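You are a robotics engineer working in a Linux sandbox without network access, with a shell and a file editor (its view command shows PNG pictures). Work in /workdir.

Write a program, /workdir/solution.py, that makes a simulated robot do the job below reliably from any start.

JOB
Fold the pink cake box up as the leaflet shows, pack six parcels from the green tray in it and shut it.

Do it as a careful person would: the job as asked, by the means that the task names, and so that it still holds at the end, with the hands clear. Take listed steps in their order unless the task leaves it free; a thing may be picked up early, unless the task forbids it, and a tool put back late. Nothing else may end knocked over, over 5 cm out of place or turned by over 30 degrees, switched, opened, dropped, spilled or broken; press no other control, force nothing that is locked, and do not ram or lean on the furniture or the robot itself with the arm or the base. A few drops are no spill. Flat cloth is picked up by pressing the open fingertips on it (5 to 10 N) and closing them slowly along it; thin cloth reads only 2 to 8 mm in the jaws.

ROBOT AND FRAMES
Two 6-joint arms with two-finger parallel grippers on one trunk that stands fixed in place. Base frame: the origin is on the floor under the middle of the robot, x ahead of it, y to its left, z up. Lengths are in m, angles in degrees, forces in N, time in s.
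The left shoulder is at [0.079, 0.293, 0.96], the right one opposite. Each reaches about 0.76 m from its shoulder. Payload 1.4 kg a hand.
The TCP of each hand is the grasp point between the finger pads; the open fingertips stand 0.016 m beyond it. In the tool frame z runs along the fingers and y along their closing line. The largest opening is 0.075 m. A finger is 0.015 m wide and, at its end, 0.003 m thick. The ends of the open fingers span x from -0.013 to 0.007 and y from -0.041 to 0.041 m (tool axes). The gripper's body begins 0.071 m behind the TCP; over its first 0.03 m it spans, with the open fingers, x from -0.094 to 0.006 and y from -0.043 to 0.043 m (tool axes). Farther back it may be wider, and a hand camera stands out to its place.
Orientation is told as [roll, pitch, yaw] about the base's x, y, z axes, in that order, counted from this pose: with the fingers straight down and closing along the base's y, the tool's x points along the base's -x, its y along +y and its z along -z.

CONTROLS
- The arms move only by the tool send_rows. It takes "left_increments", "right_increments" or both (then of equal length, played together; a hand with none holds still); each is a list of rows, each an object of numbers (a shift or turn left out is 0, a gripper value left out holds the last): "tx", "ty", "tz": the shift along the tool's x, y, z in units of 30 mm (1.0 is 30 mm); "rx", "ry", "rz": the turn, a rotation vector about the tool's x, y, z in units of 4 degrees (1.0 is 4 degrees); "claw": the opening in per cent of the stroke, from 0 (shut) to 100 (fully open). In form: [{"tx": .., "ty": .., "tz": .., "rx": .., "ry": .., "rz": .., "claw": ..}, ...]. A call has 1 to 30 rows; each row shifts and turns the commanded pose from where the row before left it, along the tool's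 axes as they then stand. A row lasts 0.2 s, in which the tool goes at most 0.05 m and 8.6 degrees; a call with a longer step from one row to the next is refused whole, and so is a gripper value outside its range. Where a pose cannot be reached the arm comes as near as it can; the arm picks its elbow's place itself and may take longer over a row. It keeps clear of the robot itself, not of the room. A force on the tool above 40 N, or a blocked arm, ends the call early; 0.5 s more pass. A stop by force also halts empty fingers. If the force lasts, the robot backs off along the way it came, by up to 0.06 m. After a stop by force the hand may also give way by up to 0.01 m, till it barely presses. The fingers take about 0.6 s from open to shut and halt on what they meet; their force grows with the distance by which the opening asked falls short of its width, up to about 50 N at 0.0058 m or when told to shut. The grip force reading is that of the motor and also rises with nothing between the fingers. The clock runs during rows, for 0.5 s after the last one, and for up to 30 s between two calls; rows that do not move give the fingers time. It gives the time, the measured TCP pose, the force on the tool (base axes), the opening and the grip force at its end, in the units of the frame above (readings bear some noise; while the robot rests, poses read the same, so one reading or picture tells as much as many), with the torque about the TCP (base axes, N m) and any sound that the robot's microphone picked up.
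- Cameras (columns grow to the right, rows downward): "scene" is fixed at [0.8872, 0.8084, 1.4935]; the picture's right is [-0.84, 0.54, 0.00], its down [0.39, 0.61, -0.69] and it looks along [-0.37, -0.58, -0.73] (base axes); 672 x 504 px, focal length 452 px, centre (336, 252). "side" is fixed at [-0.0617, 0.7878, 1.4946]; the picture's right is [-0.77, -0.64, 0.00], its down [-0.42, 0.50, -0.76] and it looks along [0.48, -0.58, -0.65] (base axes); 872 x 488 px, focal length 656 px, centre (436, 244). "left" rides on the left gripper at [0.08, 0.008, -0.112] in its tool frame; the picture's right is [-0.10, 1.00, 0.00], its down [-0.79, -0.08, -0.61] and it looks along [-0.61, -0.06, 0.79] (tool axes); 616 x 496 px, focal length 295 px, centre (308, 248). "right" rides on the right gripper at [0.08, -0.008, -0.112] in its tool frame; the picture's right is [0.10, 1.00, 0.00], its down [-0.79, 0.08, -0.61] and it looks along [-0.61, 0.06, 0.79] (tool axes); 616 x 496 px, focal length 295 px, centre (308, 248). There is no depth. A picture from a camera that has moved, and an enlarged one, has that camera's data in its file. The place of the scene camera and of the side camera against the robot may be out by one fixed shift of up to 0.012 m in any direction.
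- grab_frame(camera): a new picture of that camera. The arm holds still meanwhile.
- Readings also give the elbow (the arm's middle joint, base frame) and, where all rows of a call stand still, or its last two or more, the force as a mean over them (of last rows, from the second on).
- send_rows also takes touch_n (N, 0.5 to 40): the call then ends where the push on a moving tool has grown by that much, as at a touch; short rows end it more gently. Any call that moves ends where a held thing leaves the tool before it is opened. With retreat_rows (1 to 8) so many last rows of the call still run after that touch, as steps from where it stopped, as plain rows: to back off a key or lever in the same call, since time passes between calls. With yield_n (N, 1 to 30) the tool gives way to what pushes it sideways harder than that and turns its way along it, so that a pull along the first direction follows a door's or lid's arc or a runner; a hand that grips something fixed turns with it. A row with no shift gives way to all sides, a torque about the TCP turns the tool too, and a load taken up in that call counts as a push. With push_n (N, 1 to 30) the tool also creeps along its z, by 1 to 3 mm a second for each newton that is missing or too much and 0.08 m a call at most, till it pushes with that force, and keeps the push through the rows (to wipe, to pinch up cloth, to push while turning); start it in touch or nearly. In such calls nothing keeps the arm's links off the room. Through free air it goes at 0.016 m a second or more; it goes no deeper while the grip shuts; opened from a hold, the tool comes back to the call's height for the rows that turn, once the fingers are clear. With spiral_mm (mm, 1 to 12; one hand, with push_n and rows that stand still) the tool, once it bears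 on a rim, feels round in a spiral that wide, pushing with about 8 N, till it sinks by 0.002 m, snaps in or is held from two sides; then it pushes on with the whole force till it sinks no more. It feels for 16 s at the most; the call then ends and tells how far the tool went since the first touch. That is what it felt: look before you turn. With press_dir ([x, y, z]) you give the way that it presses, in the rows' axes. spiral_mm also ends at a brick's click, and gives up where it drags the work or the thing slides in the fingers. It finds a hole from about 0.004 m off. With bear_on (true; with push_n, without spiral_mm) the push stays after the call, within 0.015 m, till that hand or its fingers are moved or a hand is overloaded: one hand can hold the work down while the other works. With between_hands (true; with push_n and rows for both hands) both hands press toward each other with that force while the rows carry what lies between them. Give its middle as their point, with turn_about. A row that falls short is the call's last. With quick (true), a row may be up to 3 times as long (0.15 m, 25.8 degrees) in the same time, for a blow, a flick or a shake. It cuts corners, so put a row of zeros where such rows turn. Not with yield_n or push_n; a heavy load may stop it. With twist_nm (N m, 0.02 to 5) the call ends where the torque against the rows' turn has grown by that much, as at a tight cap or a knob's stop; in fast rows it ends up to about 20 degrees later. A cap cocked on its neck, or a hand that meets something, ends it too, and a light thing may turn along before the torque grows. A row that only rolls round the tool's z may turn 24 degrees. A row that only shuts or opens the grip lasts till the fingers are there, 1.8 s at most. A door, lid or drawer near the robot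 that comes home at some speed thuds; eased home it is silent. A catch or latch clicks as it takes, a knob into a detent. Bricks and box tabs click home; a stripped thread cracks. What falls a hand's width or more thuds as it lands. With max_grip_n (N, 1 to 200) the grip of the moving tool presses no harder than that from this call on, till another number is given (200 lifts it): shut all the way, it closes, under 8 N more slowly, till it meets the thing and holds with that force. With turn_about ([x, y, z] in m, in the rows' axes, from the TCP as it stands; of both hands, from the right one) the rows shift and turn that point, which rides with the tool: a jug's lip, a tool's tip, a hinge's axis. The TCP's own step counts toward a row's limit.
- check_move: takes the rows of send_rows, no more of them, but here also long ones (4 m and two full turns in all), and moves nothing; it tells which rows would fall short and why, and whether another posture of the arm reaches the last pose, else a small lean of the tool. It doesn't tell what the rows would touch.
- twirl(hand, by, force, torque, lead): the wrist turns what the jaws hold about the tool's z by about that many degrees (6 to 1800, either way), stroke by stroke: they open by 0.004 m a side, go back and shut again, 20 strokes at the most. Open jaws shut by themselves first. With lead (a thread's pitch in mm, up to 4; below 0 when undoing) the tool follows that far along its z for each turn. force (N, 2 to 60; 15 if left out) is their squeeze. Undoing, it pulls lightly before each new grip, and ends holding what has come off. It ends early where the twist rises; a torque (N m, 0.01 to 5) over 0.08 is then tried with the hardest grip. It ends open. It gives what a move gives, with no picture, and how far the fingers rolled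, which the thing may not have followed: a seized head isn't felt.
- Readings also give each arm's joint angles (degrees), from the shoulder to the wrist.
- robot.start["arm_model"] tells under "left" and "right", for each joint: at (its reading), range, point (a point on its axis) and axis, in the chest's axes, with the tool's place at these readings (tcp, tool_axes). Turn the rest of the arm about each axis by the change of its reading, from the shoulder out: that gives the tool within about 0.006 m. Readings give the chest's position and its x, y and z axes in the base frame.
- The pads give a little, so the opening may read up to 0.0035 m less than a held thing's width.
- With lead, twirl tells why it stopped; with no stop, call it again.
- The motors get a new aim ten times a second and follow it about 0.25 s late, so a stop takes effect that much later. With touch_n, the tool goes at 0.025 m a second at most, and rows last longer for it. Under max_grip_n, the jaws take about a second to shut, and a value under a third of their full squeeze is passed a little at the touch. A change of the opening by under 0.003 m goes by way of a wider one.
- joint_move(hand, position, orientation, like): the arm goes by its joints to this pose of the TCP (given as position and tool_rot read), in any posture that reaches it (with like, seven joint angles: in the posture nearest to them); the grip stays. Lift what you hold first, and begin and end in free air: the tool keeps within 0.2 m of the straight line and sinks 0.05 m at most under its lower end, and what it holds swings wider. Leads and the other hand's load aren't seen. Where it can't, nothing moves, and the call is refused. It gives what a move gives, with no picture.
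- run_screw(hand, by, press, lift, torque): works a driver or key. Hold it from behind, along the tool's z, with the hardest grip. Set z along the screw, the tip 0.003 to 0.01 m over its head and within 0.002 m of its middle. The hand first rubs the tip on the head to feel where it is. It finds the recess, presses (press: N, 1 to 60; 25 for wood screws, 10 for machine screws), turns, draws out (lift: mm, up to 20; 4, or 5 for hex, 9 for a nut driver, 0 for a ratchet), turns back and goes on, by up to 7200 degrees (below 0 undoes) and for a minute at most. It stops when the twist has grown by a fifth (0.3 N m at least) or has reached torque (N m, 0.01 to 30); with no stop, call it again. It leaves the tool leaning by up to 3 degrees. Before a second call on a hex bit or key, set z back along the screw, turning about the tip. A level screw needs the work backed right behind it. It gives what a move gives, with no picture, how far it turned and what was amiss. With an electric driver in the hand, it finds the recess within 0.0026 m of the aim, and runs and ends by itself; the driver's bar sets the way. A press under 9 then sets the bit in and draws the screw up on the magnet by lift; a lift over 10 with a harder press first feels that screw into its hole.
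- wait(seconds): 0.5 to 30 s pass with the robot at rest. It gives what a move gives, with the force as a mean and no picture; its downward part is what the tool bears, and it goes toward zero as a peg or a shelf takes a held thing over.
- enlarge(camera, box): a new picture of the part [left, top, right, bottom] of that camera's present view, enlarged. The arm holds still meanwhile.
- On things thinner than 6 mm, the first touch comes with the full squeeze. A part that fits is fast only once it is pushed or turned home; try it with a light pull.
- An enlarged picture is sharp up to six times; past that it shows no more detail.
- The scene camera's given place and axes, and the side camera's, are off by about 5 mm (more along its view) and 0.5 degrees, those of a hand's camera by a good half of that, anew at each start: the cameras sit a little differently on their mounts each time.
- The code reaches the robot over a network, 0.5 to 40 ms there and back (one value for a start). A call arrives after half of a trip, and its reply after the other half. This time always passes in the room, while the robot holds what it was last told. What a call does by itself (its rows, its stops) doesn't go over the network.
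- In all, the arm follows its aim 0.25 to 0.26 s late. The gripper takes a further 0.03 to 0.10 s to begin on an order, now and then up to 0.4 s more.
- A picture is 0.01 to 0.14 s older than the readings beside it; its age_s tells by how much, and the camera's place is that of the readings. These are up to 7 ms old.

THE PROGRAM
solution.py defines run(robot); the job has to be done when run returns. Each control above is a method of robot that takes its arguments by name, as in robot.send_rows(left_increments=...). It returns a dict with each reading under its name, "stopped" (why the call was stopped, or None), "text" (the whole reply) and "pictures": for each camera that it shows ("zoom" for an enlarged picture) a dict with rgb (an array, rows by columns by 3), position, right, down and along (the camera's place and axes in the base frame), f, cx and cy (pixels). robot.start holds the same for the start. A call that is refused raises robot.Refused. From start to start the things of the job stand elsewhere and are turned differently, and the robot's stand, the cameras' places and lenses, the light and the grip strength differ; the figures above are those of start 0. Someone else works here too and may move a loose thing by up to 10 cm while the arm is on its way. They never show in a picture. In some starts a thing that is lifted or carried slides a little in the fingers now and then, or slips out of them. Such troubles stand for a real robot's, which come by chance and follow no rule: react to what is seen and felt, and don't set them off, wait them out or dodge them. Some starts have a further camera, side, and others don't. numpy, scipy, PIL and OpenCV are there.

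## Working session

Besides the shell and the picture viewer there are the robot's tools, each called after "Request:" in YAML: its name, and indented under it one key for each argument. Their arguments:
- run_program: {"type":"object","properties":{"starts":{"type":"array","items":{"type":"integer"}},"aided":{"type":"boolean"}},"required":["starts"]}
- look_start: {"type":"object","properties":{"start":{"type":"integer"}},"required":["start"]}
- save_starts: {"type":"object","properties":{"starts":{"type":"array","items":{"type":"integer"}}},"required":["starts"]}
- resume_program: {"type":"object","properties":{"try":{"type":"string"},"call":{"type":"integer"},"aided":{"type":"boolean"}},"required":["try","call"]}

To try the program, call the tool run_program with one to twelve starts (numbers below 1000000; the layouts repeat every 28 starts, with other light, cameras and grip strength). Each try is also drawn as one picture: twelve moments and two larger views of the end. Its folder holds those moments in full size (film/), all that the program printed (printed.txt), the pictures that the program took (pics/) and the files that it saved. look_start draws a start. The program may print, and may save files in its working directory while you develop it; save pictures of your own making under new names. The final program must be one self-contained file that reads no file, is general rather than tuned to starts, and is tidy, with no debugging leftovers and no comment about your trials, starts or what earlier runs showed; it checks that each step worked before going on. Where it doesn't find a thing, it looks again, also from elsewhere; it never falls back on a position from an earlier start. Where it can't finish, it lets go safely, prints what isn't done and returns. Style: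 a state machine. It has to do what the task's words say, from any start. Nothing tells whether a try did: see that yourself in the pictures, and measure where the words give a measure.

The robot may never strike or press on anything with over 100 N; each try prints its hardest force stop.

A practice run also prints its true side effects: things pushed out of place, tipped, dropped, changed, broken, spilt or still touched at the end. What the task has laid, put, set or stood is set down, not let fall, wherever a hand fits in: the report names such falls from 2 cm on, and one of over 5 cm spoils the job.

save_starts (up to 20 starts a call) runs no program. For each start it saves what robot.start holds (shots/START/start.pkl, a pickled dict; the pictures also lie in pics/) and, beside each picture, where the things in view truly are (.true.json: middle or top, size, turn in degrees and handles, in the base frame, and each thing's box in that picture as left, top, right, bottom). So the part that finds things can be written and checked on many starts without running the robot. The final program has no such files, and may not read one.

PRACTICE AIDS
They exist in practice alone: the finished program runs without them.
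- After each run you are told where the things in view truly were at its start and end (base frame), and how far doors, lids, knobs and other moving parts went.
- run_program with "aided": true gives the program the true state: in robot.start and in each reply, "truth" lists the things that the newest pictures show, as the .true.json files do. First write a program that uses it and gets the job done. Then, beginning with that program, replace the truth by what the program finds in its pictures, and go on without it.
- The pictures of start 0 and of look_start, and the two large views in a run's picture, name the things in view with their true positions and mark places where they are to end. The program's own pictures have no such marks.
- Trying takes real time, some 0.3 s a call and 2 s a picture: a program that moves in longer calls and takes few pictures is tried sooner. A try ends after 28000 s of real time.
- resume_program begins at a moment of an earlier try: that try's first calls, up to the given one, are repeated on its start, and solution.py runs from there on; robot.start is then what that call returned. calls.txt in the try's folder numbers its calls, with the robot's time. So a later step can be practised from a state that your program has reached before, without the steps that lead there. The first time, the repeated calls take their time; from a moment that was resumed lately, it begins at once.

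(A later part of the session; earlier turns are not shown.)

```bash
cd /workdir && sed -n 330,600p src/7_folds.py
```

```text
def pressing_steps(tilt):
    """The shut fingers press the rim down, so that the tabs sink into their slots."""
    return [(mm(-10, up), tilt, 0., np.array([0., -press]), 0.)
            for up, press in ((75, 0), (66, 0), (60, 0), (56, 0), (53, 5), (53, 10), (52, 15), (52, 20), (52, 25))]


class Stroke:
    """A hand's steps in a section across a wall, and how well they suit the arm."""

    def __init__(self, world, wall, hand, steps, offset, pitch, flip):
        self.world, self.hand, self.steps = world, hand, steps
        self.section = Section(world, wall, hand, offset, pitch, flip)
        self.openings = [step[2] for step in steps]
        self.locate()
        self.tcps, self.tools = map(np.array, zip(*self.poses))
        self.joints, slack = world.arms[hand].reach(self.tcps, self.tools)
        self.slack = slack.min() if np.ptp(self.joints, axis=0).max() < 2.5 else -1
        self.worth = min(self.slack, 20) - 0.3 * abs(pitch)

    def locate(self):
        section = self.section
        section.locate()
        self.poses = [section.pose(tip, tilt, opening) for tip, tilt, opening, _, _ in self.steps]
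        self.pushes = [(force[0] * section.out + force[1] * UP, section.inner_tip(opening * (1 - 2 * share)))
                       for _, _, opening, force, share in self.steps]

    def room(self, part=slice(None), other=()):
        ignore = carried_by([self.section.hinge]) | {'near front ear', 'far front ear'}
        return self.world.room_for(self.hand, self.tcps[part] + 0.004 * UP, self.tools[part], self.openings[part][-1],
                                   ignore, other=other).min()

    def swept(self, part=slice(None, None, 3)):
        arm = self.world.arms[self.hand]
        return [block for joints, opening in zip(self.joints[part], self.openings[part]) for block in arm.blocks(joints, opening)]

    def begin(self, mover, look):
        """Go to the first step, and suit the steps to what a look from there shows."""
        mover.travel(self.hand, self.poses[0], self.openings[0])
        if look:
            look(self.hand)
        self.locate()
        mover.settle(self.hand, self.poses[0], 0.0012, 2)

    def run(self, mover, *marks):
        """Go through the steps from the first mark to the last, with a pause at each."""
        for part in map(slice, marks, marks[1:]):
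            mover.follow(self.hand, self.poses[part], self.openings[part], self.pushes[part])


def strokes(world, hand, ways, offsets, pitches, wall='front'):
    """The strokes that a hand can make, the handiest first."""
    found = [Stroke(world, wall, hand, *choice) for choice in product(ways, offsets, pitches, (-1, 1))]
    return sorted((stroke for stroke in found if stroke.slack > 4 and stroke.room() > 0), key=lambda stroke: -stroke.worth)


def creasing_steps(start, tilt, press):
    """The shut fingers take a side wall over from outside, press it down firmly and let it come back."""
    def step(angle, force):
        lean = max(angle, 90 + tilt)
        tip = FLAPS['near'][0] * ray(angle) - 0.012 * ray(lean) + CARD / 2 * ray(lean - 90) + 0.003 * ray(tilt)
        return tip, tilt, 0., force * ray(angle + np.interp(angle, [90, 140], [90, 100])), 0.

    first = step(start, 0)[0] + 0.014 * ray(tilt)
    steps = [(first + up * ray(90 + min(tilt, 0)), tilt, 0., np.zeros(2), 0.) for up in (0.035, 0.018, 0)]
    steps += [step(angle, 4.5) for angle in np.linspace(start, 125, int((125 - start) / 7) + 2)]
    steps += [step(angle, np.interp(angle, [125, 146], [4.5, press])) for angle in (130, 134, 138, 142, 146)]
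    steps += [step(angle, force) for angle, force in ((143, press / 2), (136, 3), (126, 2), (116, 1), (106, 0), (96, 0), (86, 0))]
    return steps + [(mm(*tip), tilt, 0., np.zeros(2), 0.) for tip in ((20, 45), (20, 65), (15, 85))]


def plan_crease(world, wall, press):
    ways = [creasing_steps(min(world.angles[wall], 80), tilt, press) for tilt in (-12, 0, 12, 24)]
    for stroke in strokes(world, 'left', ways, (0,), (0, 12, -12, 24, -24), wall)[:4]:
        spots = [mm(x, y, 0) for x, y in ((0, -112), (-40, -112), (40, -112))]
        if anchor := plan_pin(world, 'right', spots, stroke.swept()):
            return stroke, anchor
    raise Trouble(f'the {wall} wall is out of reach')


def crease_wall(mover, wall, press):
    """Fold a side wall well past upright, so that it stays upright; the other hand holds the box."""
    world = mover.world
    start, (stroke, anchor) = world.angles[wall], plan_crease(world, wall, press)
    mover.travel('left', stroke.poses[0], 0.)
    pin(mover, 'right', anchor, 20)
    stroke.begin(mover, mover.confirm)
    if world.angles[wall] < start - 8:
        raise Trouble(f'the {wall} wall is lower than it seemed')
    world.loosen(wall, 20, 110)
    stroke.run(mover, 1, 3, -15, -10)
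    mover.rest(6)
    stroke.run(mover, -10, None)
    unpin(mover, 'right')
    mover.park('right')
    for ear in carried_by([wall]) - {wall}:
        world.expect(ear, -14, 6)
    look_across(mover, stroke.section, (-0.07, -0.05, -0.09))


def floor_pin(world, stroke):
    return plan_pin(world, 'left', [mm(x, 30, 0) for x in (0, -30, 30)], stroke.swept() + stroke.swept(slice(-1, None)))


def plan_lift(world):
    for lift in strokes(world, 'right', [lifting_steps()], (0, -0.02, 0.02), range(-40, 41, 8))[:4]:
        if anchor := floor_pin(world, lift):
            return lift, anchor
    raise Trouble('the front cannot be lifted where the box lies')


def plan_roll(world, steps):
    """How the right hand rolls the front over, how the left one takes over from it, and where it first pins the floor."""
    rolls = strokes(world, 'right', [steps(tilt) for tilt in (-32, -42)], (0.068, -0.068), range(-24, 37, 12))
    combs = strokes(world, 'left', [combing_steps(tilt) for tilt in (14, 26)], (-0.06, -0.04, 0.04, 0.06), range(-24, 37, 12))
    pairs = [(roll.worth + comb.worth - 1000 * max(0.02 - room, 0), roll, comb)
             for roll in rolls for holding in [roll.swept(slice(-1, None))] for comb in combs
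             if roll.section.offset * comb.section.offset < 0 and (room := comb.room(slice(0, 6, 2), holding)) > 0]
    for _, roll, comb in sorted(pairs, key=lambda pair: -pair[0])[:4]:
        if anchor := floor_pin(world, roll):
            return roll, comb, anchor
    raise Trouble('the front cannot be rolled where the box lies')


def lift_front(mover):
    world = mover.world
    lift, anchor = plan_lift(world)
    pin(mover, 'left', anchor, 20)
    lift.begin(mover, mover.confirm)
    world.loosen('front', 0, 80)
    world.expect('rim', world.angles['rim'] + 3, 5)
    world.expect('inner', world.angles['inner'], 5)
    lift.run(mover, 0, 5, 9, 14, 20, 34, None)
    unpin(mover, 'left')
    mover.look('right')


def roll_front(mover, steps):
    """Bring the front up and its inner wall over. Returns the left hand's stroke, which ends holding the two together."""
    world = mover.world
    roll, comb, anchor = plan_roll(world, steps)
    pin(mover, 'left', anchor, 22)
    roll.begin(mover, mover.confirm)
    roll.run(mover, 1, -10, -6, -3, None)
    for hinge, angle in (('front', 90), ('rim', 58), ('inner', 20)):
        world.expect(hinge, angle, 6)
    unpin(mover, 'left', 0.08)
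    comb.begin(mover, mover.confirm)
    comb.run(mover, 1, 6)
    tip, tilt, opening = roll.steps[-1][:3]
    mover.follow('right', [roll.section.pose(tip + mm(*shift), tilt, opening) for shift in ((2, 8), (10, 25), (30, 45), (60, 65), (95, 80))])
    comb.run(mover, 6, 10, 13, 16, 18, None)
    mover.follow('left', comb.poses[-1:] * 3, 0.0087)
    section, (tcp, tool) = comb.section, mover.arms['left'].pose
    world.move_box(section.origin, ((tcp + tool @ mm(0, 0, 6) - section.origin) @ section.out + 0.0033) * section.out,
                   np.degrees(angle_about(UP, section.out, section.flip * tool[:, 1])))
    for hinge, angle in zip(('front', 'rim', 'inner'), LATCHED):
        world.expect(hinge, angle, 3)
    return comb


def press_rim(mover, comb):
    """Press on the rim, and work the jaws that hold the walls together, till the tabs are home."""
    world = mover.world
    offsets = -np.sign(comb.section.offset) * np.array([0.068, 0.05])
    presses = strokes(world, 'right', [pressing_steps(tilt) for tilt in (-45, -55)], offsets, range(-24, 37, 12))
    if mover.clicks >= 2 or not presses:
        return
    press = max(presses, key=lambda stroke: 1000 * min(stroke.room(other=world.arms['left'].blocks()), 0.015) + stroke.worth)
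    press.begin(mover, None)
    press.run(mover, 1, 4, 5, 6, 7)
    for step, opening in ((7, 0.0087), (7, 0.0035), (7, 0.0092), (8, 0.005), (8, 0.0097), (5, 0.0035), (7, 0.0105)):
        if mover.clicks < 2:
            press.run(mover, step, step + 1)
            mover.follow('left', comb.poses[-1:] * 5, opening)
    mover.follow('right', press.poses[3::-1])


def release_front(mover, section):
    """Open wide before rising, so that a wall that is not fast cannot lift the box."""
    steps = ((-14, 20, 34), (-22, 22, 50), (-30, 24, 66), (-34, 26, 74), (-34, 26, 74), (-34, 45, 74), (-34, 65, 74), (-34, 90, 74))
    mover.follow('left', [section.pose(mm(out, up), 0, opening / 1000) for out, up, opening in steps],
                 [step[2] / 1000 for step in steps], max_grip_n=200)


# ---------------------------------------------------------------- shifting the box on the table
def tray_gap(world, lie):
    """How far the box would be from the tray if it lay so."""
    place, axes, half = world.blocks['tray']
    corners = world.outline()
    points = np.vstack([corners + share * (np.roll(corners, 1, 0) - corners) for share in (0, 0.25, 0.5, 0.75)])
    points = (points - world.box_place) @ about(UP, lie[2] - world.box_lie[2]).T + np.r_[lie[:2], 0]
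    return gap_to_block(((points - place) @ axes)[:, :2], -half[:2], half[:2]).min()


def clear_of_tray(world, lie, gap):
    """This lie of the box, or one so far to the left of it as leaves this gap to the tray."""
    lies = [lie + [0, shift, 0] for shift in np.arange(0, 0.2, 0.005)]
    return next((lie for lie in lies if tray_gap(world, lie) > gap), lies[-1])


def route(world, goal):
    """The lies through which the box goes to a goal without touching the tray."""
    start = world.box_lie
    least = min(tray_gap(world, start) - 0.003, 0.02)
    for detour in (0, 0.03, 0.06, 0.1):
        marks, lies = [start, start + [0, detour, 0], goal + [0, detour, 0], goal], [start]
        for a, b in zip(marks, marks[1:]):
            count = int(np.ceil(max(np.linalg.norm((b - a)[:2]) / 0.008, abs(b - a)[2] / 2)))
            lies += list(np.linspace(a, b, count + 1)[1:])
        if all(tray_gap(world, lie) > least for lie in lies[::2]):
            break
    return lies


def drag_blank(mover, goal):
    """Press on the flat blank and draw it along; it lags behind the fingertips, and cannot be turned so."""
    world, arm = mover.world, mover.arms['left']
    shifts = np.array([1.2 * (lie - world.box_lie) * [1, 1, 0] for lie in route(world, goal)])
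    point = np.r_[world.in_room(mm(0, 20, 0))[:2], TABLE + CARD]
    motions = [(0.5 * cost, point + 0.004 * UP + shifts[[0, len(shifts) // 2, -1]] - tool @ lowest_tip(tool), [tool] * 3)
               for cost, tool in stances()]
    motion = handiest(world, 'left', motions, 0, 0)
    if motion is None:
        raise Trouble('the blank is out of reach')
    tcp, tool = pin(mover, 'left', (motion[1][0] - 0.004 * UP, motion[2][0]), 6)
    start = arm.pose[0]
    mover.follow('left', [(tcp + shift, tool) for shift in shifts[1:]], None,
                 [(3 * unit(step) - 6 * UP, lowest_tip(tool)) for step in np.diff(shifts, axis=0)])
    world.move_box(start, 0.85 * (arm.pose[0] - start) * [1, 1, 0], 0)
    mover.pins.clear()
    mover.follow('left', [raised(arm.pose, height) for height in (0, 0, 0.01, 0.04, 0.08, 0.11, 0.11)])
    mover.look('left', 0.05)


def slide_box(mover, goal):
    """Pinch the near wall, and take the box by it to a lie."""
    world, arm, lies = mover.world, mover.arms['left'], route(mover.world, goal)
    motions = []
    for offset, pitch, flip in product((0, 0.035, -0.035), (0, 12, -12, 24, -24), (1, -1)):
        grip = Section(world, 'near', 'left', offset, pitch, flip).pose([-CARD / 2, 0.026], 0, CARD)
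        poses = [carried_along(grip, lies[0], lies[k]) for k in (0, len(lies) // 2, -1)]
        motions.append((0.4 * abs(pitch) + 100 * abs(offset), *map(np.array, zip(*poses))))
    motion = handiest(world, 'left', motions, CARD, 0, ignore=list(PANELS))
    if motion is None:
        raise Trouble('the near wall is out of reach')
    grip = motion[1][0], motion[2][0]
    mover.travel('left', raised(grip, 0.04), 0.026)
    grip, = mover.confirm('left', grip)
    lies = route(world, goal)
    mover.settle('left', raised(grip, 0.035), 0.002, 2)
    mover.follow('left', [raised(grip, height) for height in (0.022, 0.01, 0, 0)])
    mover.grip('left', 0.)
    check_pinch(mover, 'near wall')
    start = arm.pose
    mover.follow('left', [carried_along(raised(grip, 0.002), lies[0], lie) for lie in lies + lies[-1:] * 2])
    end = arm.pose
    world.move_box(start[0], (end[0] - start[0]) * [1, 1, 0], np.degrees(angle_about(UP, start[1][:, 1], end[1][:, 1])))
    mover.follow('left', [raised(end, height) for height in (0, 0, 0, 0.01, 0.03, 0.06, 0.08)], 0.024)
    mover.look('left')
```

```bash
cd /workdir && cat src/4_sight.py
```

```text
# ---------------------------------------------------------------- seeing
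HINGES = [name for name in PANELS if name != 'floor']
# The state that the pictures keep up to date: errors of both arms and of the scene camera, the box's
# turn and place, the angles of its creases, and the play in the arm at the latest picture.
ERRORS = {'left': slice(0, 48), 'right': slice(48, 96)}
SCENE, BOX, CREASES, PLAY = slice(96, 102), slice(102, 108), slice(108, 122), slice(122, 128)
STATES = 128
COARSE = 4
WIDE_REACHES = (12, 12, 8, 8, 5, 5, 3, 3, 3)
Edges = namedtuple('Edges', 'owner points pixels normals flat cut banded')
OTHER = {'left': 'right', 'right': 'left'}


def sample(image, pixels):
    pixels = (np.atleast_3d(pixels) if pixels.ndim > 2 else pixels[None]).astype(np.float32) - 0.5
    return cv2.remap(image, pixels[..., 0], pixels[..., 1], cv2.INTER_LINEAR, borderMode=cv2.BORDER_REPLICATE)


def blurred(image, width):
    return cv2.GaussianBlur(image, (0, 0), width)


class View:
    """A picture, and where its camera stood."""

    def __init__(self, world, camera, picture):
        self.world, self.arm = world, world.arms.get(camera)
        self.rgb, self.f = picture['rgb'], picture['f']
        self.centre = np.array([picture['cx'], picture['cy']])
        self.given = camera_pose(picture)
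        self.log = np.log(self.rgb.astype(np.float32) + 25)
        self.pinkness = np.clip(self.log[..., 2] - self.log[..., 1], -0.3, 0.08)
        self.magenta = self.log @ np.float32([1, -2, 1])
        self.locate()
        self.hidden = self.behind_robot()

    def locate(self):
        """Update the camera's true pose, and how it turns and shifts with the state."""
        state, slopes = self.world.state, np.zeros((6, STATES))
        if self.arm is None:
            self.axes, self.place = turn(state[SCENE][:3]) @ self.given[1], self.given[0] + state[SCENE][3:]
            slopes[:, SCENE] = np.eye(6)
        else:
            arm, first = self.arm, ERRORS[self.arm.name].start
            place, axes = arm.corrected(*self.given)
            tcp, tool, points, joint_axes, links = arm.true_chain(arm.joints)
            mount, play = arm.errors[MOUNT], state[PLAY]
            place, axes = place + tool @ mount[3:], turn(tool @ mount[:3]) @ axes
            self.place = tcp + turn(play[:3]) @ (place - tcp) + play[3:]
            self.axes = turn(play[:3]) @ axes
            for i, torque in enumerate(arm.weight_torques(arm.joints)):
                k = first + 6 * i
                slopes[:3, k:k + 3] = slopes[3:, k + 3:k + 6] = links[i]
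                slopes[3:, k:k + 3] = cross(links[i].T, place - points[i]).T
                slopes[:, first + SAG.start + i] = torque * np.r_[joint_axes[i], cross(joint_axes[i], place - points[i])]
            k = first + MOUNT.start
            slopes[:3, k:k + 3] = slopes[3:, k + 3:k + 6] = tool
            slopes[:, PLAY] = np.eye(6)
            slopes[3:, PLAY.start:PLAY.start + 3] = cross(np.eye(3), place - tcp).T
        self.slopes = slopes

    def depth(self, points):
        return (points - self.place) @ self.axes[:, 2]

    def project(self, points):
        seen = (points - self.place) @ self.axes
        return self.centre + self.f * seen[..., :2] / np.maximum(seen[..., 2:], 0.004)

    def on_level(self, pixels, height):
        """Where the rays of these pixels meet a level plane."""
        rays = np.concatenate([(pixels - self.centre) / self.f, np.ones_like(pixels[..., :1])], -1) @ self.axes.T
        return self.place + rays * (height - self.place[2]) / np.minimum(rays[..., 2:], -1e-3)

    def pixel_slopes(self, points, normals):
        """Pixels that the points move along the normals for each metre in the room."""
        seen = (points - self.place) @ self.axes
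        slope = np.column_stack([normals, -(normals * seen[:, :2]).sum(1) / seen[:, 2]]) * self.f / seen[:, 2:]
        return slope @ self.axes.T

    @cached_property
    def bands(self):
        """How much each pixel looks like the grey cut edge of the card, seen against more card."""
        magenta = np.clip(self.magenta, -0.05, 0.35)
        return (blurred(magenta, 5) - blurred(magenta, 1.5)) / 0.05

    def edge_match(self, reach):
        """A function that scores edge points: by the band there, or by how much more like card it is inside than outside."""
        cardness = blurred(self.pinkness / 0.2 + self.log[..., 2] / 2 + np.clip(self.magenta, -0.15, 0.25) / 0.6, 0.43 * reach)
        bands = cv2.dilate(self.bands, np.ones((int(reach) // 2 * 2 + 1,) * 2))

        def match(pixels, normals, banded):
            contrast = sample(cardness, pixels - reach * normals) - sample(cardness, pixels + reach * normals)
            return (np.clip(np.where(banded, sample(bands, pixels), contrast), -0.1, 1) - 0.3).sum(-1)

        return match

    @cached_property
    def pink(self):
        """A coarse picture: 1 where it is pink, -1 for other colours, and 0 where the box may be hidden."""
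        pink = np.clip((blurred(self.magenta, 1.5) - 0.08) / 0.1, -1, 1)
        pink[self.hidden | (self.rgb[..., 1] > 245) | (self.magenta < -0.45)] = 0
        height, width = np.array(pink.shape) // COARSE
        return cv2.resize(pink[:height * COARSE, :width * COARSE], (width, height), interpolation=cv2.INTER_AREA)

    def area_match(self, frames):
        """The pink, less the other colours, that these panels cover (in pixels)."""
        return COARSE ** 2 * (self.pink * self.silhouette(frames, COARSE)).sum()

    def silhouette(self, frames, shrink=1):
        """Which pixels these panels cover, in a picture made smaller by this factor."""
        mask = np.zeros(np.array(self.hidden.shape) // shrink, np.uint8)
        for name, (fold, shift) in frames.items():
            corners = PANELS[name][3] @ fold[:, :2].T + shift
            depths = self.depth(corners) - 0.02
            if depths.min() < 0:
                corners = np.array([point for a, b, da, db in zip(corners, np.roll(corners, -1, 0), depths, np.roll(depths, -1))
                                    for point in [a] * int(da > 0) + ([a + (b - a) * da / (da - db)] if da * db < 0 else [])])
            if len(corners):
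                cv2.fillPoly(mask, [np.round(16 * (self.project(corners) / shrink - 0.5)).astype(np.int32)], 1, shift=4)
        return mask

    def behind_robot(self):
        mask = np.zeros(self.rgb.shape[:2], np.uint8)
        for arm in self.world.arms.values():
            for body in arm.bodies()[:4 if arm is self.arm else None]:
                if (self.depth(body) > 0.02).all() or arm is self.arm:
                    corners = np.clip(self.project(body), -5000, 5000).astype(np.int32)
                    cv2.fillConvexPoly(mask, cv2.convexHull(corners), 1)
        return cv2.dilate(mask, np.ones((13, 13))) > 0

    def shows(self, points):
        """Which of the points lie in the picture and not behind the robot."""
        pixels, (height, width) = self.project(points), self.hidden.shape
        shown = (self.depth(points) > 0.03) & (pixels > 3).all(1) & (pixels < [width - 3, height - 3]).all(1)
        shown[shown] = ~self.hidden[pixels[shown, 1].astype(int), pixels[shown, 0].astype(int)]
        return shown


class World:
    """What is known of the arms' errors and of the box; every picture refines it (a Kalman filter)."""

    def __init__(self, start):
        self.state, self.cover = np.zeros(STATES), np.zeros((STATES, STATES))
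        self.arms = {name: Arm(name, start, self.state[part]) for name, part in ERRORS.items()}
        for name, part in ERRORS.items():
            self.cover[part, part] = self.arms[name].error_spread()
        self.doubt(SCENE, [np.radians(0.6)] * 3 + [0.01] * 3)
        self.doubt(BOX, [1e-3] * 3 + [1e-4] * 3)
        self.doubt(CREASES, [0.3] * len(HINGES))
        self.state[BOX.stop - 1] = TABLE + CARD / 2
        self.blocks, self.loose, self.table_edge = {}, {}, 0.

    def doubt(self, part, spread):
        self.cover[part, part] += np.diag(np.square(spread))

    def box_may_move(self, distance, degrees):
        self.doubt(BOX, [0, 0, np.radians(degrees), distance, distance, 0])

    def expect(self, hinge, angle, spread):
        k = CREASES.start + HINGES.index(hinge)
        self.state[k], self.cover[k], self.cover[:, k] = angle, 0, 0
        self.cover[k, k] = spread ** 2
        self.loose = {hinges: ballot for hinges, ballot in self.loose.items() if hinge not in hinges}

    def loosen(self, hinge, least, most):
        self.loosen_together([hinge], np.arange(least, most + 0.1, 2)[:, None])

    def loosen_together(self, hinges, options):
        """From now on, the pictures vote on which of these sets of angles the creases have."""
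        options = np.array(options, float)
        for hinge, angles in zip(hinges, options.T):
            self.expect(hinge, np.median(angles), 30)
        self.loose[tuple(hinges)] = options, np.zeros(len(options))

    @property
    def angles(self):
        return dict(zip(HINGES, self.state[CREASES]))

    @property
    def box_axes(self):
        tilt_x, tilt_y, yaw = self.state[BOX][:3]
        return turn([tilt_x, tilt_y, 0]) @ turn([0, 0, yaw])

    @property
    def box_place(self):
        return self.state[BOX][3:].copy()

    @property
    def box_lie(self):
        """The box's x, y and turn on the table."""
        return np.array([*self.box_place[:2], np.degrees(self.state[BOX][2])])

    @box_lie.setter
    def box_lie(self, lie):
        self.state[BOX][2:5] = np.radians(lie[2]), lie[0], lie[1]

    def move_box(self, pivot, shift, degrees):
        place = pivot + about(UP, degrees) @ (self.box_place - pivot) + shift
        self.box_lie = *place[:2], self.box_lie[2] + degrees

    def outline(self, panels=tuple(PANELS)):
        """The corners of these panels in the room."""
        return np.vstack([PANELS[name][3] @ fold[:, :2].T + shift for name, (fold, shift) in self.frames().items() if name in panels])

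    def in_room(self, points):
        return self.box_place + np.asarray(points) @ self.box_axes.T

    def in_box(self, points):
        return (np.asarray(points) - self.box_place) @ self.box_axes

    def frames(self, angles=None):
        axes, place = self.box_axes, self.box_place
        return {name: (axes @ fold, place + axes @ shift)
                for name, (fold, shift) in panel_frames(angles or self.angles).items()}

    def gaps(self, points, ignore=(), angles=None):
        """How far the points are from the table and the things on it."""
        gaps = points[..., 2] - TABLE - CARD
        for name, (fold, shift) in self.frames(angles).items():
            outline = PANELS[name][3]
            if name not in ignore and (outline @ fold[2, :2]).max() + shift[2] > TABLE + 0.006:
                low, high = np.r_[outline.min(0), -CARD / 2], np.r_[outline.max(0), CARD / 2]
                gaps = np.minimum(gaps, gap_to_block((points - shift) @ fold, low, high))
        for place, axes, half in self.blocks.values():
            gaps = np.minimum(gaps, gap_to_block((points - place) @ axes, -half, half))
        return gaps

    def room_for(self, hand, tcps, tools, opening, ignore=(), angles=None, other=None, berth=0.008, rough=False):
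        """For each pose of a hand, the room that it has to spare; below 0 it comes too near to something.

        The other arm is given a berth. It counts where it stands, unless blocks are given in its stead.
        """
        skin, needed = (values[::13 if rough else 1] for values in hand_skin(opening))
        points = tcps[:, None] + skin @ np.swapaxes(tools, 1, 2)
        spare = (self.gaps(points, ignore, angles) - needed).min(1)
        other = self.arms[OTHER[hand]].blocks() if other is None else other
        if other:
            spine = self.arms[hand].spine(self.arms[hand].reach(tcps, tools)[0])
            points, needed = np.hstack([points, spine]), np.r_[needed, [LINK] * spine.shape[1]] + berth
            low, high = points.min((0, 1)), points.max((0, 1))
            for place, axes, half in other:
                if gap_to_block(place, low, high) < np.linalg.norm(half) + 0.08:
                    spare = np.minimum(spare, (gap_to_block((points - place) @ axes, -half, half) - needed).min(1))
        return spare

    def edges(self, view, frames, which=None):
        """Those of the edge points that the view should show.

        Against the table an edge is an outline: one that points up shows its white cut, and counts at the far face of
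        the card, the others at the near one. Against more card, only the band of a cut edge is to be seen.
        """
        index = np.arange(len(EDGE_OWNER)) if which is None else np.flatnonzero(which)
        owner, kind = EDGE_OWNER[index], EDGE_KIND[index]
        folds, shifts = (np.array(v)[owner] for v in zip(*frames.values()))
        points = np.einsum('nij,nj->ni', folds, EDGE_PLACE[index]) + shifts
        outward, face = np.einsum('nij,nj->ni', folds, EDGE_NORMAL[index]), folds[:, :, 2]
        rays = (view.place - points) / np.linalg.norm(view.place - points, axis=1, keepdims=True)
        facing = (rays * face).sum(1)
        cut = (outward[:, 2] > 0.35) & ((rays * outward).sum(1) > 0.25)
        pixels = view.project(points)
        along = view.project(points + 1e-4 * cross(face, outward)) - pixels
        normals = along[:, ::-1] * [1, -1] / (np.linalg.norm(along, axis=1, keepdims=True) + 1e-12)
        normals *= np.where((normals * (view.project(points + 1e-4 * outward) - pixels)).sum(1) < 0, -1, 1)[:, None]
        card = view.silhouette(frames)
        beyond, within = (sample(card, np.clip(pixels + side * normals, -9, 9999))[0] > 0 for side in (4, -4))
        banded = cut & (kind == 'cut') & beyond & within
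        points = points + face * (np.where(cut == (facing > 0), -CARD / 2, CARD / 2) * ~banded)[:, None]
        seen = view.shows(points) & (banded | (~beyond | (kind == 'slot')) & (np.abs(facing) > 0.1))
        for k, (name, (fold, shift)) in enumerate(frames.items()):
            eye, ends = (view.place - shift) @ fold, (points - shift) @ fold
            through = seen & (owner != k) & (ends[:, 2] * eye[2] < 0)
            if through.any():
                share = ends[through, 2:] / (ends[through, 2:] - eye[2])
                seen[through] = ~inside(PANELS[name][3], ends[through] + share * (eye - ends[through]))
        return Edges(owner[seen], points[seen], view.project(points[seen]), normals[seen], face[seen, 2] > 0.97, cut[seen], banded[seen])

    def edge_slopes(self, view, frames, points, normals, owner):
        """How far the edge points move along their pixel normals with each part of the state."""
        pull = view.pixel_slopes(points, normals)
        slopes = -np.hstack([cross(points - view.place, pull), pull]) @ view.slopes
        slopes[:, BOX] = np.hstack([cross(points - self.box_place, pull), pull])
        for index, name in enumerate(PANELS):
            mine = owner == index
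            while PANELS[name][0] and mine.any():
                (fold, shift), (parent, hinge, out, _) = frames[name], PANELS[name]
                motion = cross(fold @ cross(out, UP), points[mine] - fold @ hinge - shift)
                slopes[mine, CREASES.start + HINGES.index(name)] = np.radians((motion * pull[mine]).sum(1))
                name = parent
        return slopes

    def fresh_play(self):
        self.state[PLAY], self.cover[PLAY], self.cover[:, PLAY] = 0, 0, 0
        self.doubt(PLAY, [np.radians(0.12)] * 3 + [0.0004] * 3)

    def fit_box(self, view, reaches):
        """Lay the model's edges on those in the picture. Returns the share found and the number looked for."""
        self.fresh_play()
        before, known = self.state.copy(), np.linalg.inv(self.cover)
        coarse, fine = blurred(view.pinkness, 2) / 0.02, blurred(view.pinkness, 1) / 0.025
        blue, magenta = blurred(view.log[..., 2], 0.7) / 0.05, blurred(np.clip(view.magenta, -0.2, 0.3), 1) / 0.04
        for reach in reaches:
            view.locate()
            frames = self.frames()
            edges = self.edges(view, frames)
            if len(edges.points) < 20:
                self.state[:] = before
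                return 0., len(edges.points)
            offsets, strengths = np.select(
                [edges.banded, edges.flat, edges.cut, True],
                [find_steps(image, edges.pixels, edges.normals, reach, image is view.bands)
                 for image in (view.bands, *((coarse, coarse) if reach > 6 else (blue, fine)), magenta)])
            slopes = self.edge_slopes(view, frames, edges.points, edges.normals, edges.owner)
            trust, step = np.clip(strengths, 0, 1), np.zeros(STATES)
            for _ in range(5):
                misses = offsets - slopes @ step
                weights = trust / (1 + (4 * misses / reach) ** 2) ** 2 / (reach / 2.5) ** 2
                information = known + slopes.T @ (slopes * weights[:, None])
                step = np.linalg.solve(information, slopes.T @ (weights * offsets) - known @ (self.state - before))
            self.state += step
        self.cover = np.linalg.inv(information)
        self.cover = (self.cover + self.cover.T) / 2
        view.locate()
        return np.mean((np.abs(misses) < 1.2 + 0.0003 * view.f / view.depth(edges.points)) & (trust > 0.5)), len(misses)

    def search_place(self, view, distance, degrees):
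        """Try places and turns of the box for the best match with the picture."""
        edges = self.edges(view, self.frames(), ~edges_of(carried_by(self.unseen())))
        if len(edges.points) < 20:
            return
        points, normals, banded = (v[::1 + len(v) // 150] for v in (edges.points, edges.normals, edges.banded))
        match = view.edge_match(max(3, 0.09 * distance * view.f / np.median(view.depth(points))))
        steps, middle, best = np.linspace(-distance, distance, 21), points.mean(0), (-np.inf,)
        shifts = np.stack(np.meshgrid(steps, steps, [0.]), -1).reshape(-1, 3)
        for yaw in np.linspace(-degrees, degrees, 11):
            turned = middle + (points - middle) @ about(UP, yaw).T
            scores = (match(view.project(turned + shifts[:, None]), normals, banded)
                      - 8 * np.linalg.norm(shifts, axis=1) / distance - 8 * abs(yaw) / degrees)
            if scores.max() > best[0]:
                best = scores.max(), shifts[scores.argmax()], yaw
        self.move_box(middle, *best[1:])

    def search_table(self, view, margin=40):
        """Of all places and likely turns of the box, take those in which it covers the most pink in a picture from afar."""
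        pink = np.pad(view.pink, margin)
        for yaws in (range(-84, 85, 12), range(-16, 17, 4), range(-6, 7, 2)):
            start, pixel, found = self.box_lie, view.project(self.box_place), []
            for yaw in yaws:
                self.box_lie = start + [0, 0, yaw]
                scores = cv2.matchTemplate(pink, view.silhouette(self.frames(), COARSE).astype(np.float32), cv2.TM_CCORR)
                _, score, _, corner = cv2.minMaxLoc(scores)
                found.append((score, *view.on_level(pixel + COARSE * (np.array(corner) - margin), TABLE)[:2], wrapped(start[2] + yaw)))
            self.box_lie = max(found)[1:]

    def unseen(self):
        return [hinge for hinges, (_, votes) in self.loose.items() if not votes.any() for hinge in hinges]

    def search_creases(self, view):
        """Add the picture's votes for the angles of the loose creases."""
        edge_match, unseen = view.edge_match(3), self.unseen()
        for hinges, (options, votes) in list(self.loose.items()):
            mine, votes = edges_of(carried_by(hinges)), votes.copy()
            scale = (np.median(view.depth(self.outline(carried_by(hinges)))) / view.f) ** 2 / 6e-5
            for k, option in enumerate(options):
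                frames = self.frames({**self.angles, **dict(zip(hinges, option))})
                edges = self.edges(view, frames, mine)
                votes[k] += scale * view.area_match(frames) + (edge_match(edges.pixels, edges.normals, edges.banded)[0] if len(edges.pixels) else 0)
            if np.ptp(votes) > 3:
                best = options[votes.argmax()]
                if hinges[0] in unseen or np.abs(best - [self.angles[hinge] for hinge in hinges]).max() > 5:
                    for hinge, angle in zip(hinges, best):
                        self.expect(hinge, angle, 4)
                self.loose[hinges] = options, votes - votes.max()

    def study(self, view, distance=0.02, reaches=(8, 5, 5, 3, 3, 3), askew=0):
        """Learn from a picture where the box is, within this distance of where it was. Returns False if it is not there."""
        before = best = self.state.copy(), self.cover.copy(), dict(self.loose)
        needed, counts = 0.42, []
        for search in sorted({0, min(distance, 0.02), distance}):
            self.recall(view, *before)
            self.doubt(CREASES, [0.5] * len(HINGES))
            if askew:
                self.aim_roughly(view, askew)
            if search > 0.02:
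                self.search_place(view, search, 200 * search)
            if search:
                self.search_place(view, 0.02, 5)
            if distance:
                self.box_may_move(0.004, 1.5)
            self.search_creases(view)
            share, count = self.fit_box(view, reaches)
            counts.append(count)
            if share > needed and count > 30:
                best, needed = (self.state.copy(), self.cover.copy(), dict(self.loose)), share + 0.06
            if needed > 0.9:
                break
        self.recall(view, *best)
        return best is not before or counts[0] <= 30

    def recall(self, view, state, cover, loose):
        self.state[:], self.cover, self.loose = state, cover.copy(), dict(loose)
        view.locate()

    def aim_roughly(self, view, degrees):
        """Turn a camera of uncertain aim till the card's outline falls on pink."""
        pinkness, edges = blurred(view.pinkness, 2.5), self.edges(view, self.frames())
        rays = np.column_stack([(edges.pixels - view.centre) / view.f, np.ones(len(edges.pixels))])
        steps = np.radians(np.arange(-degrees, degrees + 0.1))

        def score(change):
            turned = rays @ turn(change)
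            moved = view.centre + view.f * turned[:, :2] / turned[:, 2:]
            return (sample(pinkness, moved - 4 * edges.normals) - sample(pinkness, moved + 4 * edges.normals)).sum()

        if len(rays) > 20:
            best = max(((a, b, c) for a in steps for b in steps for c in np.radians([-3, 0, 3])), key=score)
            self.measure(view.slopes[:3], view.axes @ best, np.radians(1.5))
            view.locate()

    def measure(self, slopes, misses, spread):
        gain = self.cover @ slopes.T @ np.linalg.inv(slopes @ self.cover @ slopes.T + spread ** 2 * np.eye(len(misses)))
        self.state += gain @ misses
        self.cover = self.cover - gain @ slopes @ self.cover

    def fit_fingertips(self, view):
        """Find the open fingertips in a hand's own picture: they tell how its camera is mounted."""
        arm, found = view.arm, 0
        grey = blurred(view.log.mean(2), 0.8)
        for side in (1, -1):
            self.fresh_play()
            view.locate()
            tcp, tool = arm.pose
            corners = (mm((5, 7.2, -10), (5, 2.7, 15), (5, 2, 16), (5, 0.4, 16), (4, 0, 16), (-6, 0, 16), (-18, 0, 3))
                       + [0, arm.opening / 2, 0]) * [1, side, 1]
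            pixels = view.project(tcp + corners @ tool.T)
            line = np.vstack([np.linspace(a, b, n + 2)[1:-1] for a, b, n in zip(pixels, pixels[1:], (10, 2, 4, 2, 6, 4))])
            normals = np.vstack([[unit([(b - a)[1], (a - b)[0]])] * n
                                 for a, b, n in zip(pixels, pixels[1:], (10, 2, 4, 2, 6, 4))]) * -side
            shift = np.zeros(2)
            for reach, pitch in ((24, 1), (1.5, 0.125)):
                shifts = shift + np.stack(np.meshgrid(*[np.arange(-reach, reach + 0.01, pitch)] * 2), -1).reshape(-1, 2)
                moved = line + shifts[:, None]
                contrast = sample(grey, moved + normals) - sample(grey, moved - normals)
                score = np.minimum(contrast, 0.25 if pitch == 1 else 9).mean(1)
                shift = shifts[score.argmax()]
            if np.percentile(contrast[score.argmax()], 15) > 0.15:
                apex = np.repeat([tcp + tool @ corners[2]], 2, 0)
                pull = view.pixel_slopes(apex, np.eye(2))
                slopes, k = np.zeros((2, STATES)), ERRORS[arm.name].start + MOUNT.start
                slopes[:, k:k + 6] = -np.hstack([cross(apex - view.place, pull) @ tool, pull @ tool])
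                self.measure(slopes, shift, 0.5)
                found += 1
        view.locate()
        return found


def edges_of(panels):
    return np.isin(EDGE_OWNER, [index for index, name in enumerate(PANELS) if name in panels])


def gap_to_block(points, low, high):
    beyond = np.maximum(low - points, points - high)
    return np.linalg.norm(np.maximum(beyond, 0), axis=-1) + np.minimum(beyond.max(-1), 0)


def find_steps(image, pixels, normals, reach, peaks=False):
    """Along each normal, how far off the image falls most steeply (or peaks), and by how much."""
    steps = np.arange(-reach, reach + 0.1, 0.5)
    profile = sample(image, pixels[:, None] + steps[:, None] * normals[:, None])
    falls, steps = profile[:, 1:-1] if peaks else profile[:, :-2] - profile[:, 2:], steps[1:-1]
    best = np.clip((falls * np.exp(-0.5 * (steps / reach) ** 2)).argmax(1), 1, len(steps) - 2)
    left, middle, right = (falls[np.arange(len(best)), best + k] for k in (-1, 0, 1))
    between = np.clip(0.5 * (left - right) / np.minimum(left - 2 * middle + right, -1e-9), -1, 1)
    return steps[best] + 0.5 * between, middle
```

```bash
cd /workdir && cat src/5_finding.py; cat dev/ed.py; cat dev/rb.py
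```

```text
# ---------------------------------------------------------------- finding things in maps of the table
TRAY = mm(200, 260, 12)
PARCEL = mm(64, 36, 19)
PARCEL_LEVEL = TABLE + 0.0035 + PARCEL[2] / 2


def level_grid(low, high, pitch, height):
    """Points of a map, rows along x and columns along y."""
    x, y = np.meshgrid(*(np.arange(a, b, pitch) for a, b in zip(low, high)), indexing='ij')
    return np.stack([x, y, np.full_like(x, height)], -1)


def seen_from_above(view, grid):
    """The logarithms of red, green and blue at the points of a map, and which of them the view shows."""
    return (*np.moveaxis(sample(view.log, view.project(grid)), -1, 0),
            view.shows(grid.reshape(-1, 3)).reshape(grid.shape[:2]))


def rectangle(size):
    return np.array([(-1, -1), (1, -1), (1, 1), (-1, 1)]) * size[:2] / 2


def stencil(outlines, yaw, pitch, half):
    shape = np.zeros((2 * half + 1,) * 2, np.uint8)
    for outline in outlines:
        corners = outline @ about(UP, yaw)[:2, :2].T / pitch + half
        cv2.fillPoly(shape, [np.round(corners[:, ::-1] * 16).astype(np.int32)], 1, shift=4)
    return shape.astype(np.float32)


def find_shape(views, colour, outlines, height, yaws, pitch=0.005):
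    """Place, turn and quality of a flat shape's best match in a map of where its colour is."""
    grid = level_grid((0.1, -0.8), (1.0, 0.9), pitch, height)
    votes = sum(np.clip(colour(red, green, blue), -1, 1) * shown for red, green, blue, shown in
                (seen_from_above(view, grid) for view in views))
    half, best = int(max(np.linalg.norm(o, axis=1).max() for o in outlines) / pitch) + 5, (-np.inf,)
    padded = np.pad(np.clip(votes, -1, 1).astype(np.float32), half)
    for yaw in yaws:
        shape = stencil(outlines, yaw, pitch, half)
        weights = 2 * shape - cv2.dilate(shape, np.ones((9, 9)))
        scores = cv2.matchTemplate(padded, weights, cv2.TM_CCORR) / np.abs(weights).sum()
        if scores.max() > best[0]:
            best = scores.max(), grid[np.unravel_index(scores.argmax(), scores.shape)], yaw
    return best[1], best[2], best[0]


def find_blank(views):
    def pink(red, green, blue):
        return np.where(green > np.log(262), (blue - green + 0.05) / 0.05, np.minimum(blue - green + 0.08, red - green - 0.05) / 0.1)

    return find_shape(views, pink, [panel[3] for panel in PANELS.values()], TABLE + CARD, range(-180, 180, 3))


def find_tray(views):
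    def green_tint(red, green, blue):
        return np.minimum(green - red - 0.01, green - blue - 0.03) / 0.08

    return find_shape(views, green_tint, [rectangle(TRAY)], TABLE + TRAY[2], range(0, 180, 3))


def find_table_edge(views, box, pitch=0.005):
    """The x of the last long straight change of colour between the robot and the box."""
    grid = level_grid((0.1, box[1] - 0.45), (box[0] - 0.06, box[1] + 0.5), pitch, TABLE)
    steps = np.zeros(len(grid) - 4)
    for view in views:
        red, _, blue, shown = seen_from_above(view, grid)
        change = (red - blue)[4:] - (red - blue)[:-4] + 0.3 * np.abs(red[4:] - red[:-4])
        both = shown[4:] & shown[:-4]
        steps = np.maximum(steps, [np.median(row[seen]) if seen.sum() > 45 else 0 for row, seen in zip(change, both)])
    clear = np.flatnonzero(steps > 0.1)
    return grid[clear[-1] + 1, 0, 0] if len(clear) else None


def find_parcels(view, middle, reach, pitch=0.0015):
    """Place, turn and quality of each parcel about a point: a dark green block with a yellow band across it."""
    grid = level_grid(middle[:2] - reach - 0.05, middle[:2] + reach + 0.05, pitch, middle[2])
    red, green, _, shown = seen_from_above(view, grid)
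    lighter = cv2.morphologyEx(red * shown, cv2.MORPH_CLOSE, cv2.getStructuringElement(cv2.MORPH_ELLIPSE, (45, 45)))
    bright, yellow = (cv2.morphologyEx(layer, cv2.MORPH_TOPHAT, np.ones((7, 7))) for layer in (red, red - green))
    dark = np.clip((lighter - red) / 0.25 - 0.25, 0, 1) * np.clip((green - red) / 0.08, 0, 1) * shown
    band = np.clip(np.minimum(bright / 0.35, yellow / 0.15), 0, 1) * np.minimum(2 * cv2.morphologyEx(dark, cv2.MORPH_CLOSE, np.ones((7, 7))), 1)
    dark = np.maximum(dark, band)
    half = int(0.055 / pitch)

    def match(yaw, slant, part):
        """The top and the foot of a parcel seen aslant lie apart in the map, to either side of its middle."""
        slant = slant @ about(UP, yaw)[:2, :2]
        outline = cv2.convexHull(np.vstack([rectangle(PARCEL) + slant, rectangle(PARCEL) - slant]).astype(np.float32))[:, 0]
        body, strip = (stencil([o], yaw, pitch, half) for o in (outline, rectangle(mm(2, 32)) + slant))
        rim = cv2.dilate(body, np.ones((9, 9))) - body
        return (cv2.filter2D(dark[part], -1, body / body.sum() - 0.7 * rim / rim.sum(), borderType=cv2.BORDER_CONSTANT)
                + cv2.filter2D(band[part], -1, 0.5 * strip / strip.sum(), borderType=cv2.BORDER_CONSTANT))

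    rough, found = np.max([match(yaw, np.zeros(2), ...) for yaw in range(0, 180, 15)], 0), []
    while rough.max() > 0.5 and len(found) < 12:
        cell = np.unravel_index(rough.argmax(), rough.shape)
        part = tuple(slice(max(k - half - 10, 0), k + half + 11) for k in cell)
        away = grid[cell] - view.place
        near = np.linalg.norm(grid[part] - grid[cell], axis=-1) < 0.012
        scores = np.array([match(yaw, away[:2] / -away[2] * PARCEL[2] / 2, part) * near for yaw in range(0, 180, 3)])
        step, *best = np.unravel_index(scores.argmax(), scores.shape)
        place = grid[part][tuple(best)]
        found.append((place, 3. * step, scores.max()))
        rough[cell] = 0
        rough[(np.abs((grid - place) @ about(UP, 3. * step))[..., :2] < PARCEL[:2] * 0.8).all(-1)] = 0
    return [(place, yaw, quality) for place, yaw, quality in found
            if quality > 0.7 and not any(better > quality and np.linalg.norm(other - place) < 0.03 for other, _, better in found)]
def sub(f,a,b,n=1):
    f='/workdir/'+f; s=open(f).read(); assert s.count(a)>=1,(f,a); assert n==0 or s.count(a)==1,('many',f,a); open(f,'w').write(s.replace(a,b))
def cut(f,a,b,new):
    f='/workdir/'+f; s=open(f).read(); i=s.index(a); j=s.index(b,i) if b else len(s); open(f,'w').write(s[:i]+new+s[j:])
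def add(f,new): open('/workdir/'+f,'a').write(new)
S,F,M,FO,L,P,J,A='src/4_sight.py','src/5_finding.py','src/6_motion.py','src/7_folds.py','src/8_lid.py','src/9_parcels.py','src/9z_job.py','src/3_arm.py'
__name__='x'
exec(open('/workdir/dev/v.py').read())
for run in sys.argv[1:]:
  for dd in sorted(glob.glob(f'/workdir/runs/{run}*')):
    d,st,log,L=opened(dd.split('/')[-1]); w=World(st)
    for i,e in enumerate(log):
        if e['call']=='wait' and e['args']['seconds']==8:
            x=log[i-1]; w.state[:]=x['state']; a=w.arms['left']; a.read(x['reply']); p,R=a.pose; Rb=w.box_axes.T@R
            T=true_angles(x['reply'].get('truth')); aft=next((true_angles(y['reply'].get('truth')) for y in log[i+1:] if 'back' in true_angles(y['reply'].get('truth'))),{})
            y=[y for y in log[:i-1] if y['call']=='send_rows' and 'left_increments' in y['args']][-1]; a.read(y['reply']); s=w.in_box(a.pose[0]+a.pose[1]@TIP)*1e3
            bef=next((true_angles(y['reply'].get('truth')) for y in log[i-2::-1] if 'back' in true_angles(y['reply'].get('truth'))),{})
            print(d[14:],e['n'],'z',Rb[:,2].round(2),'x',Rb[:,0].round(2),'start',s.round(),'top lid',T.get('lid'),'back',T.get('back'),'before',bef.get('back'),'after',aft.get('back'),aft.get('lid'),'rows',x['args']['left_increments'])
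```

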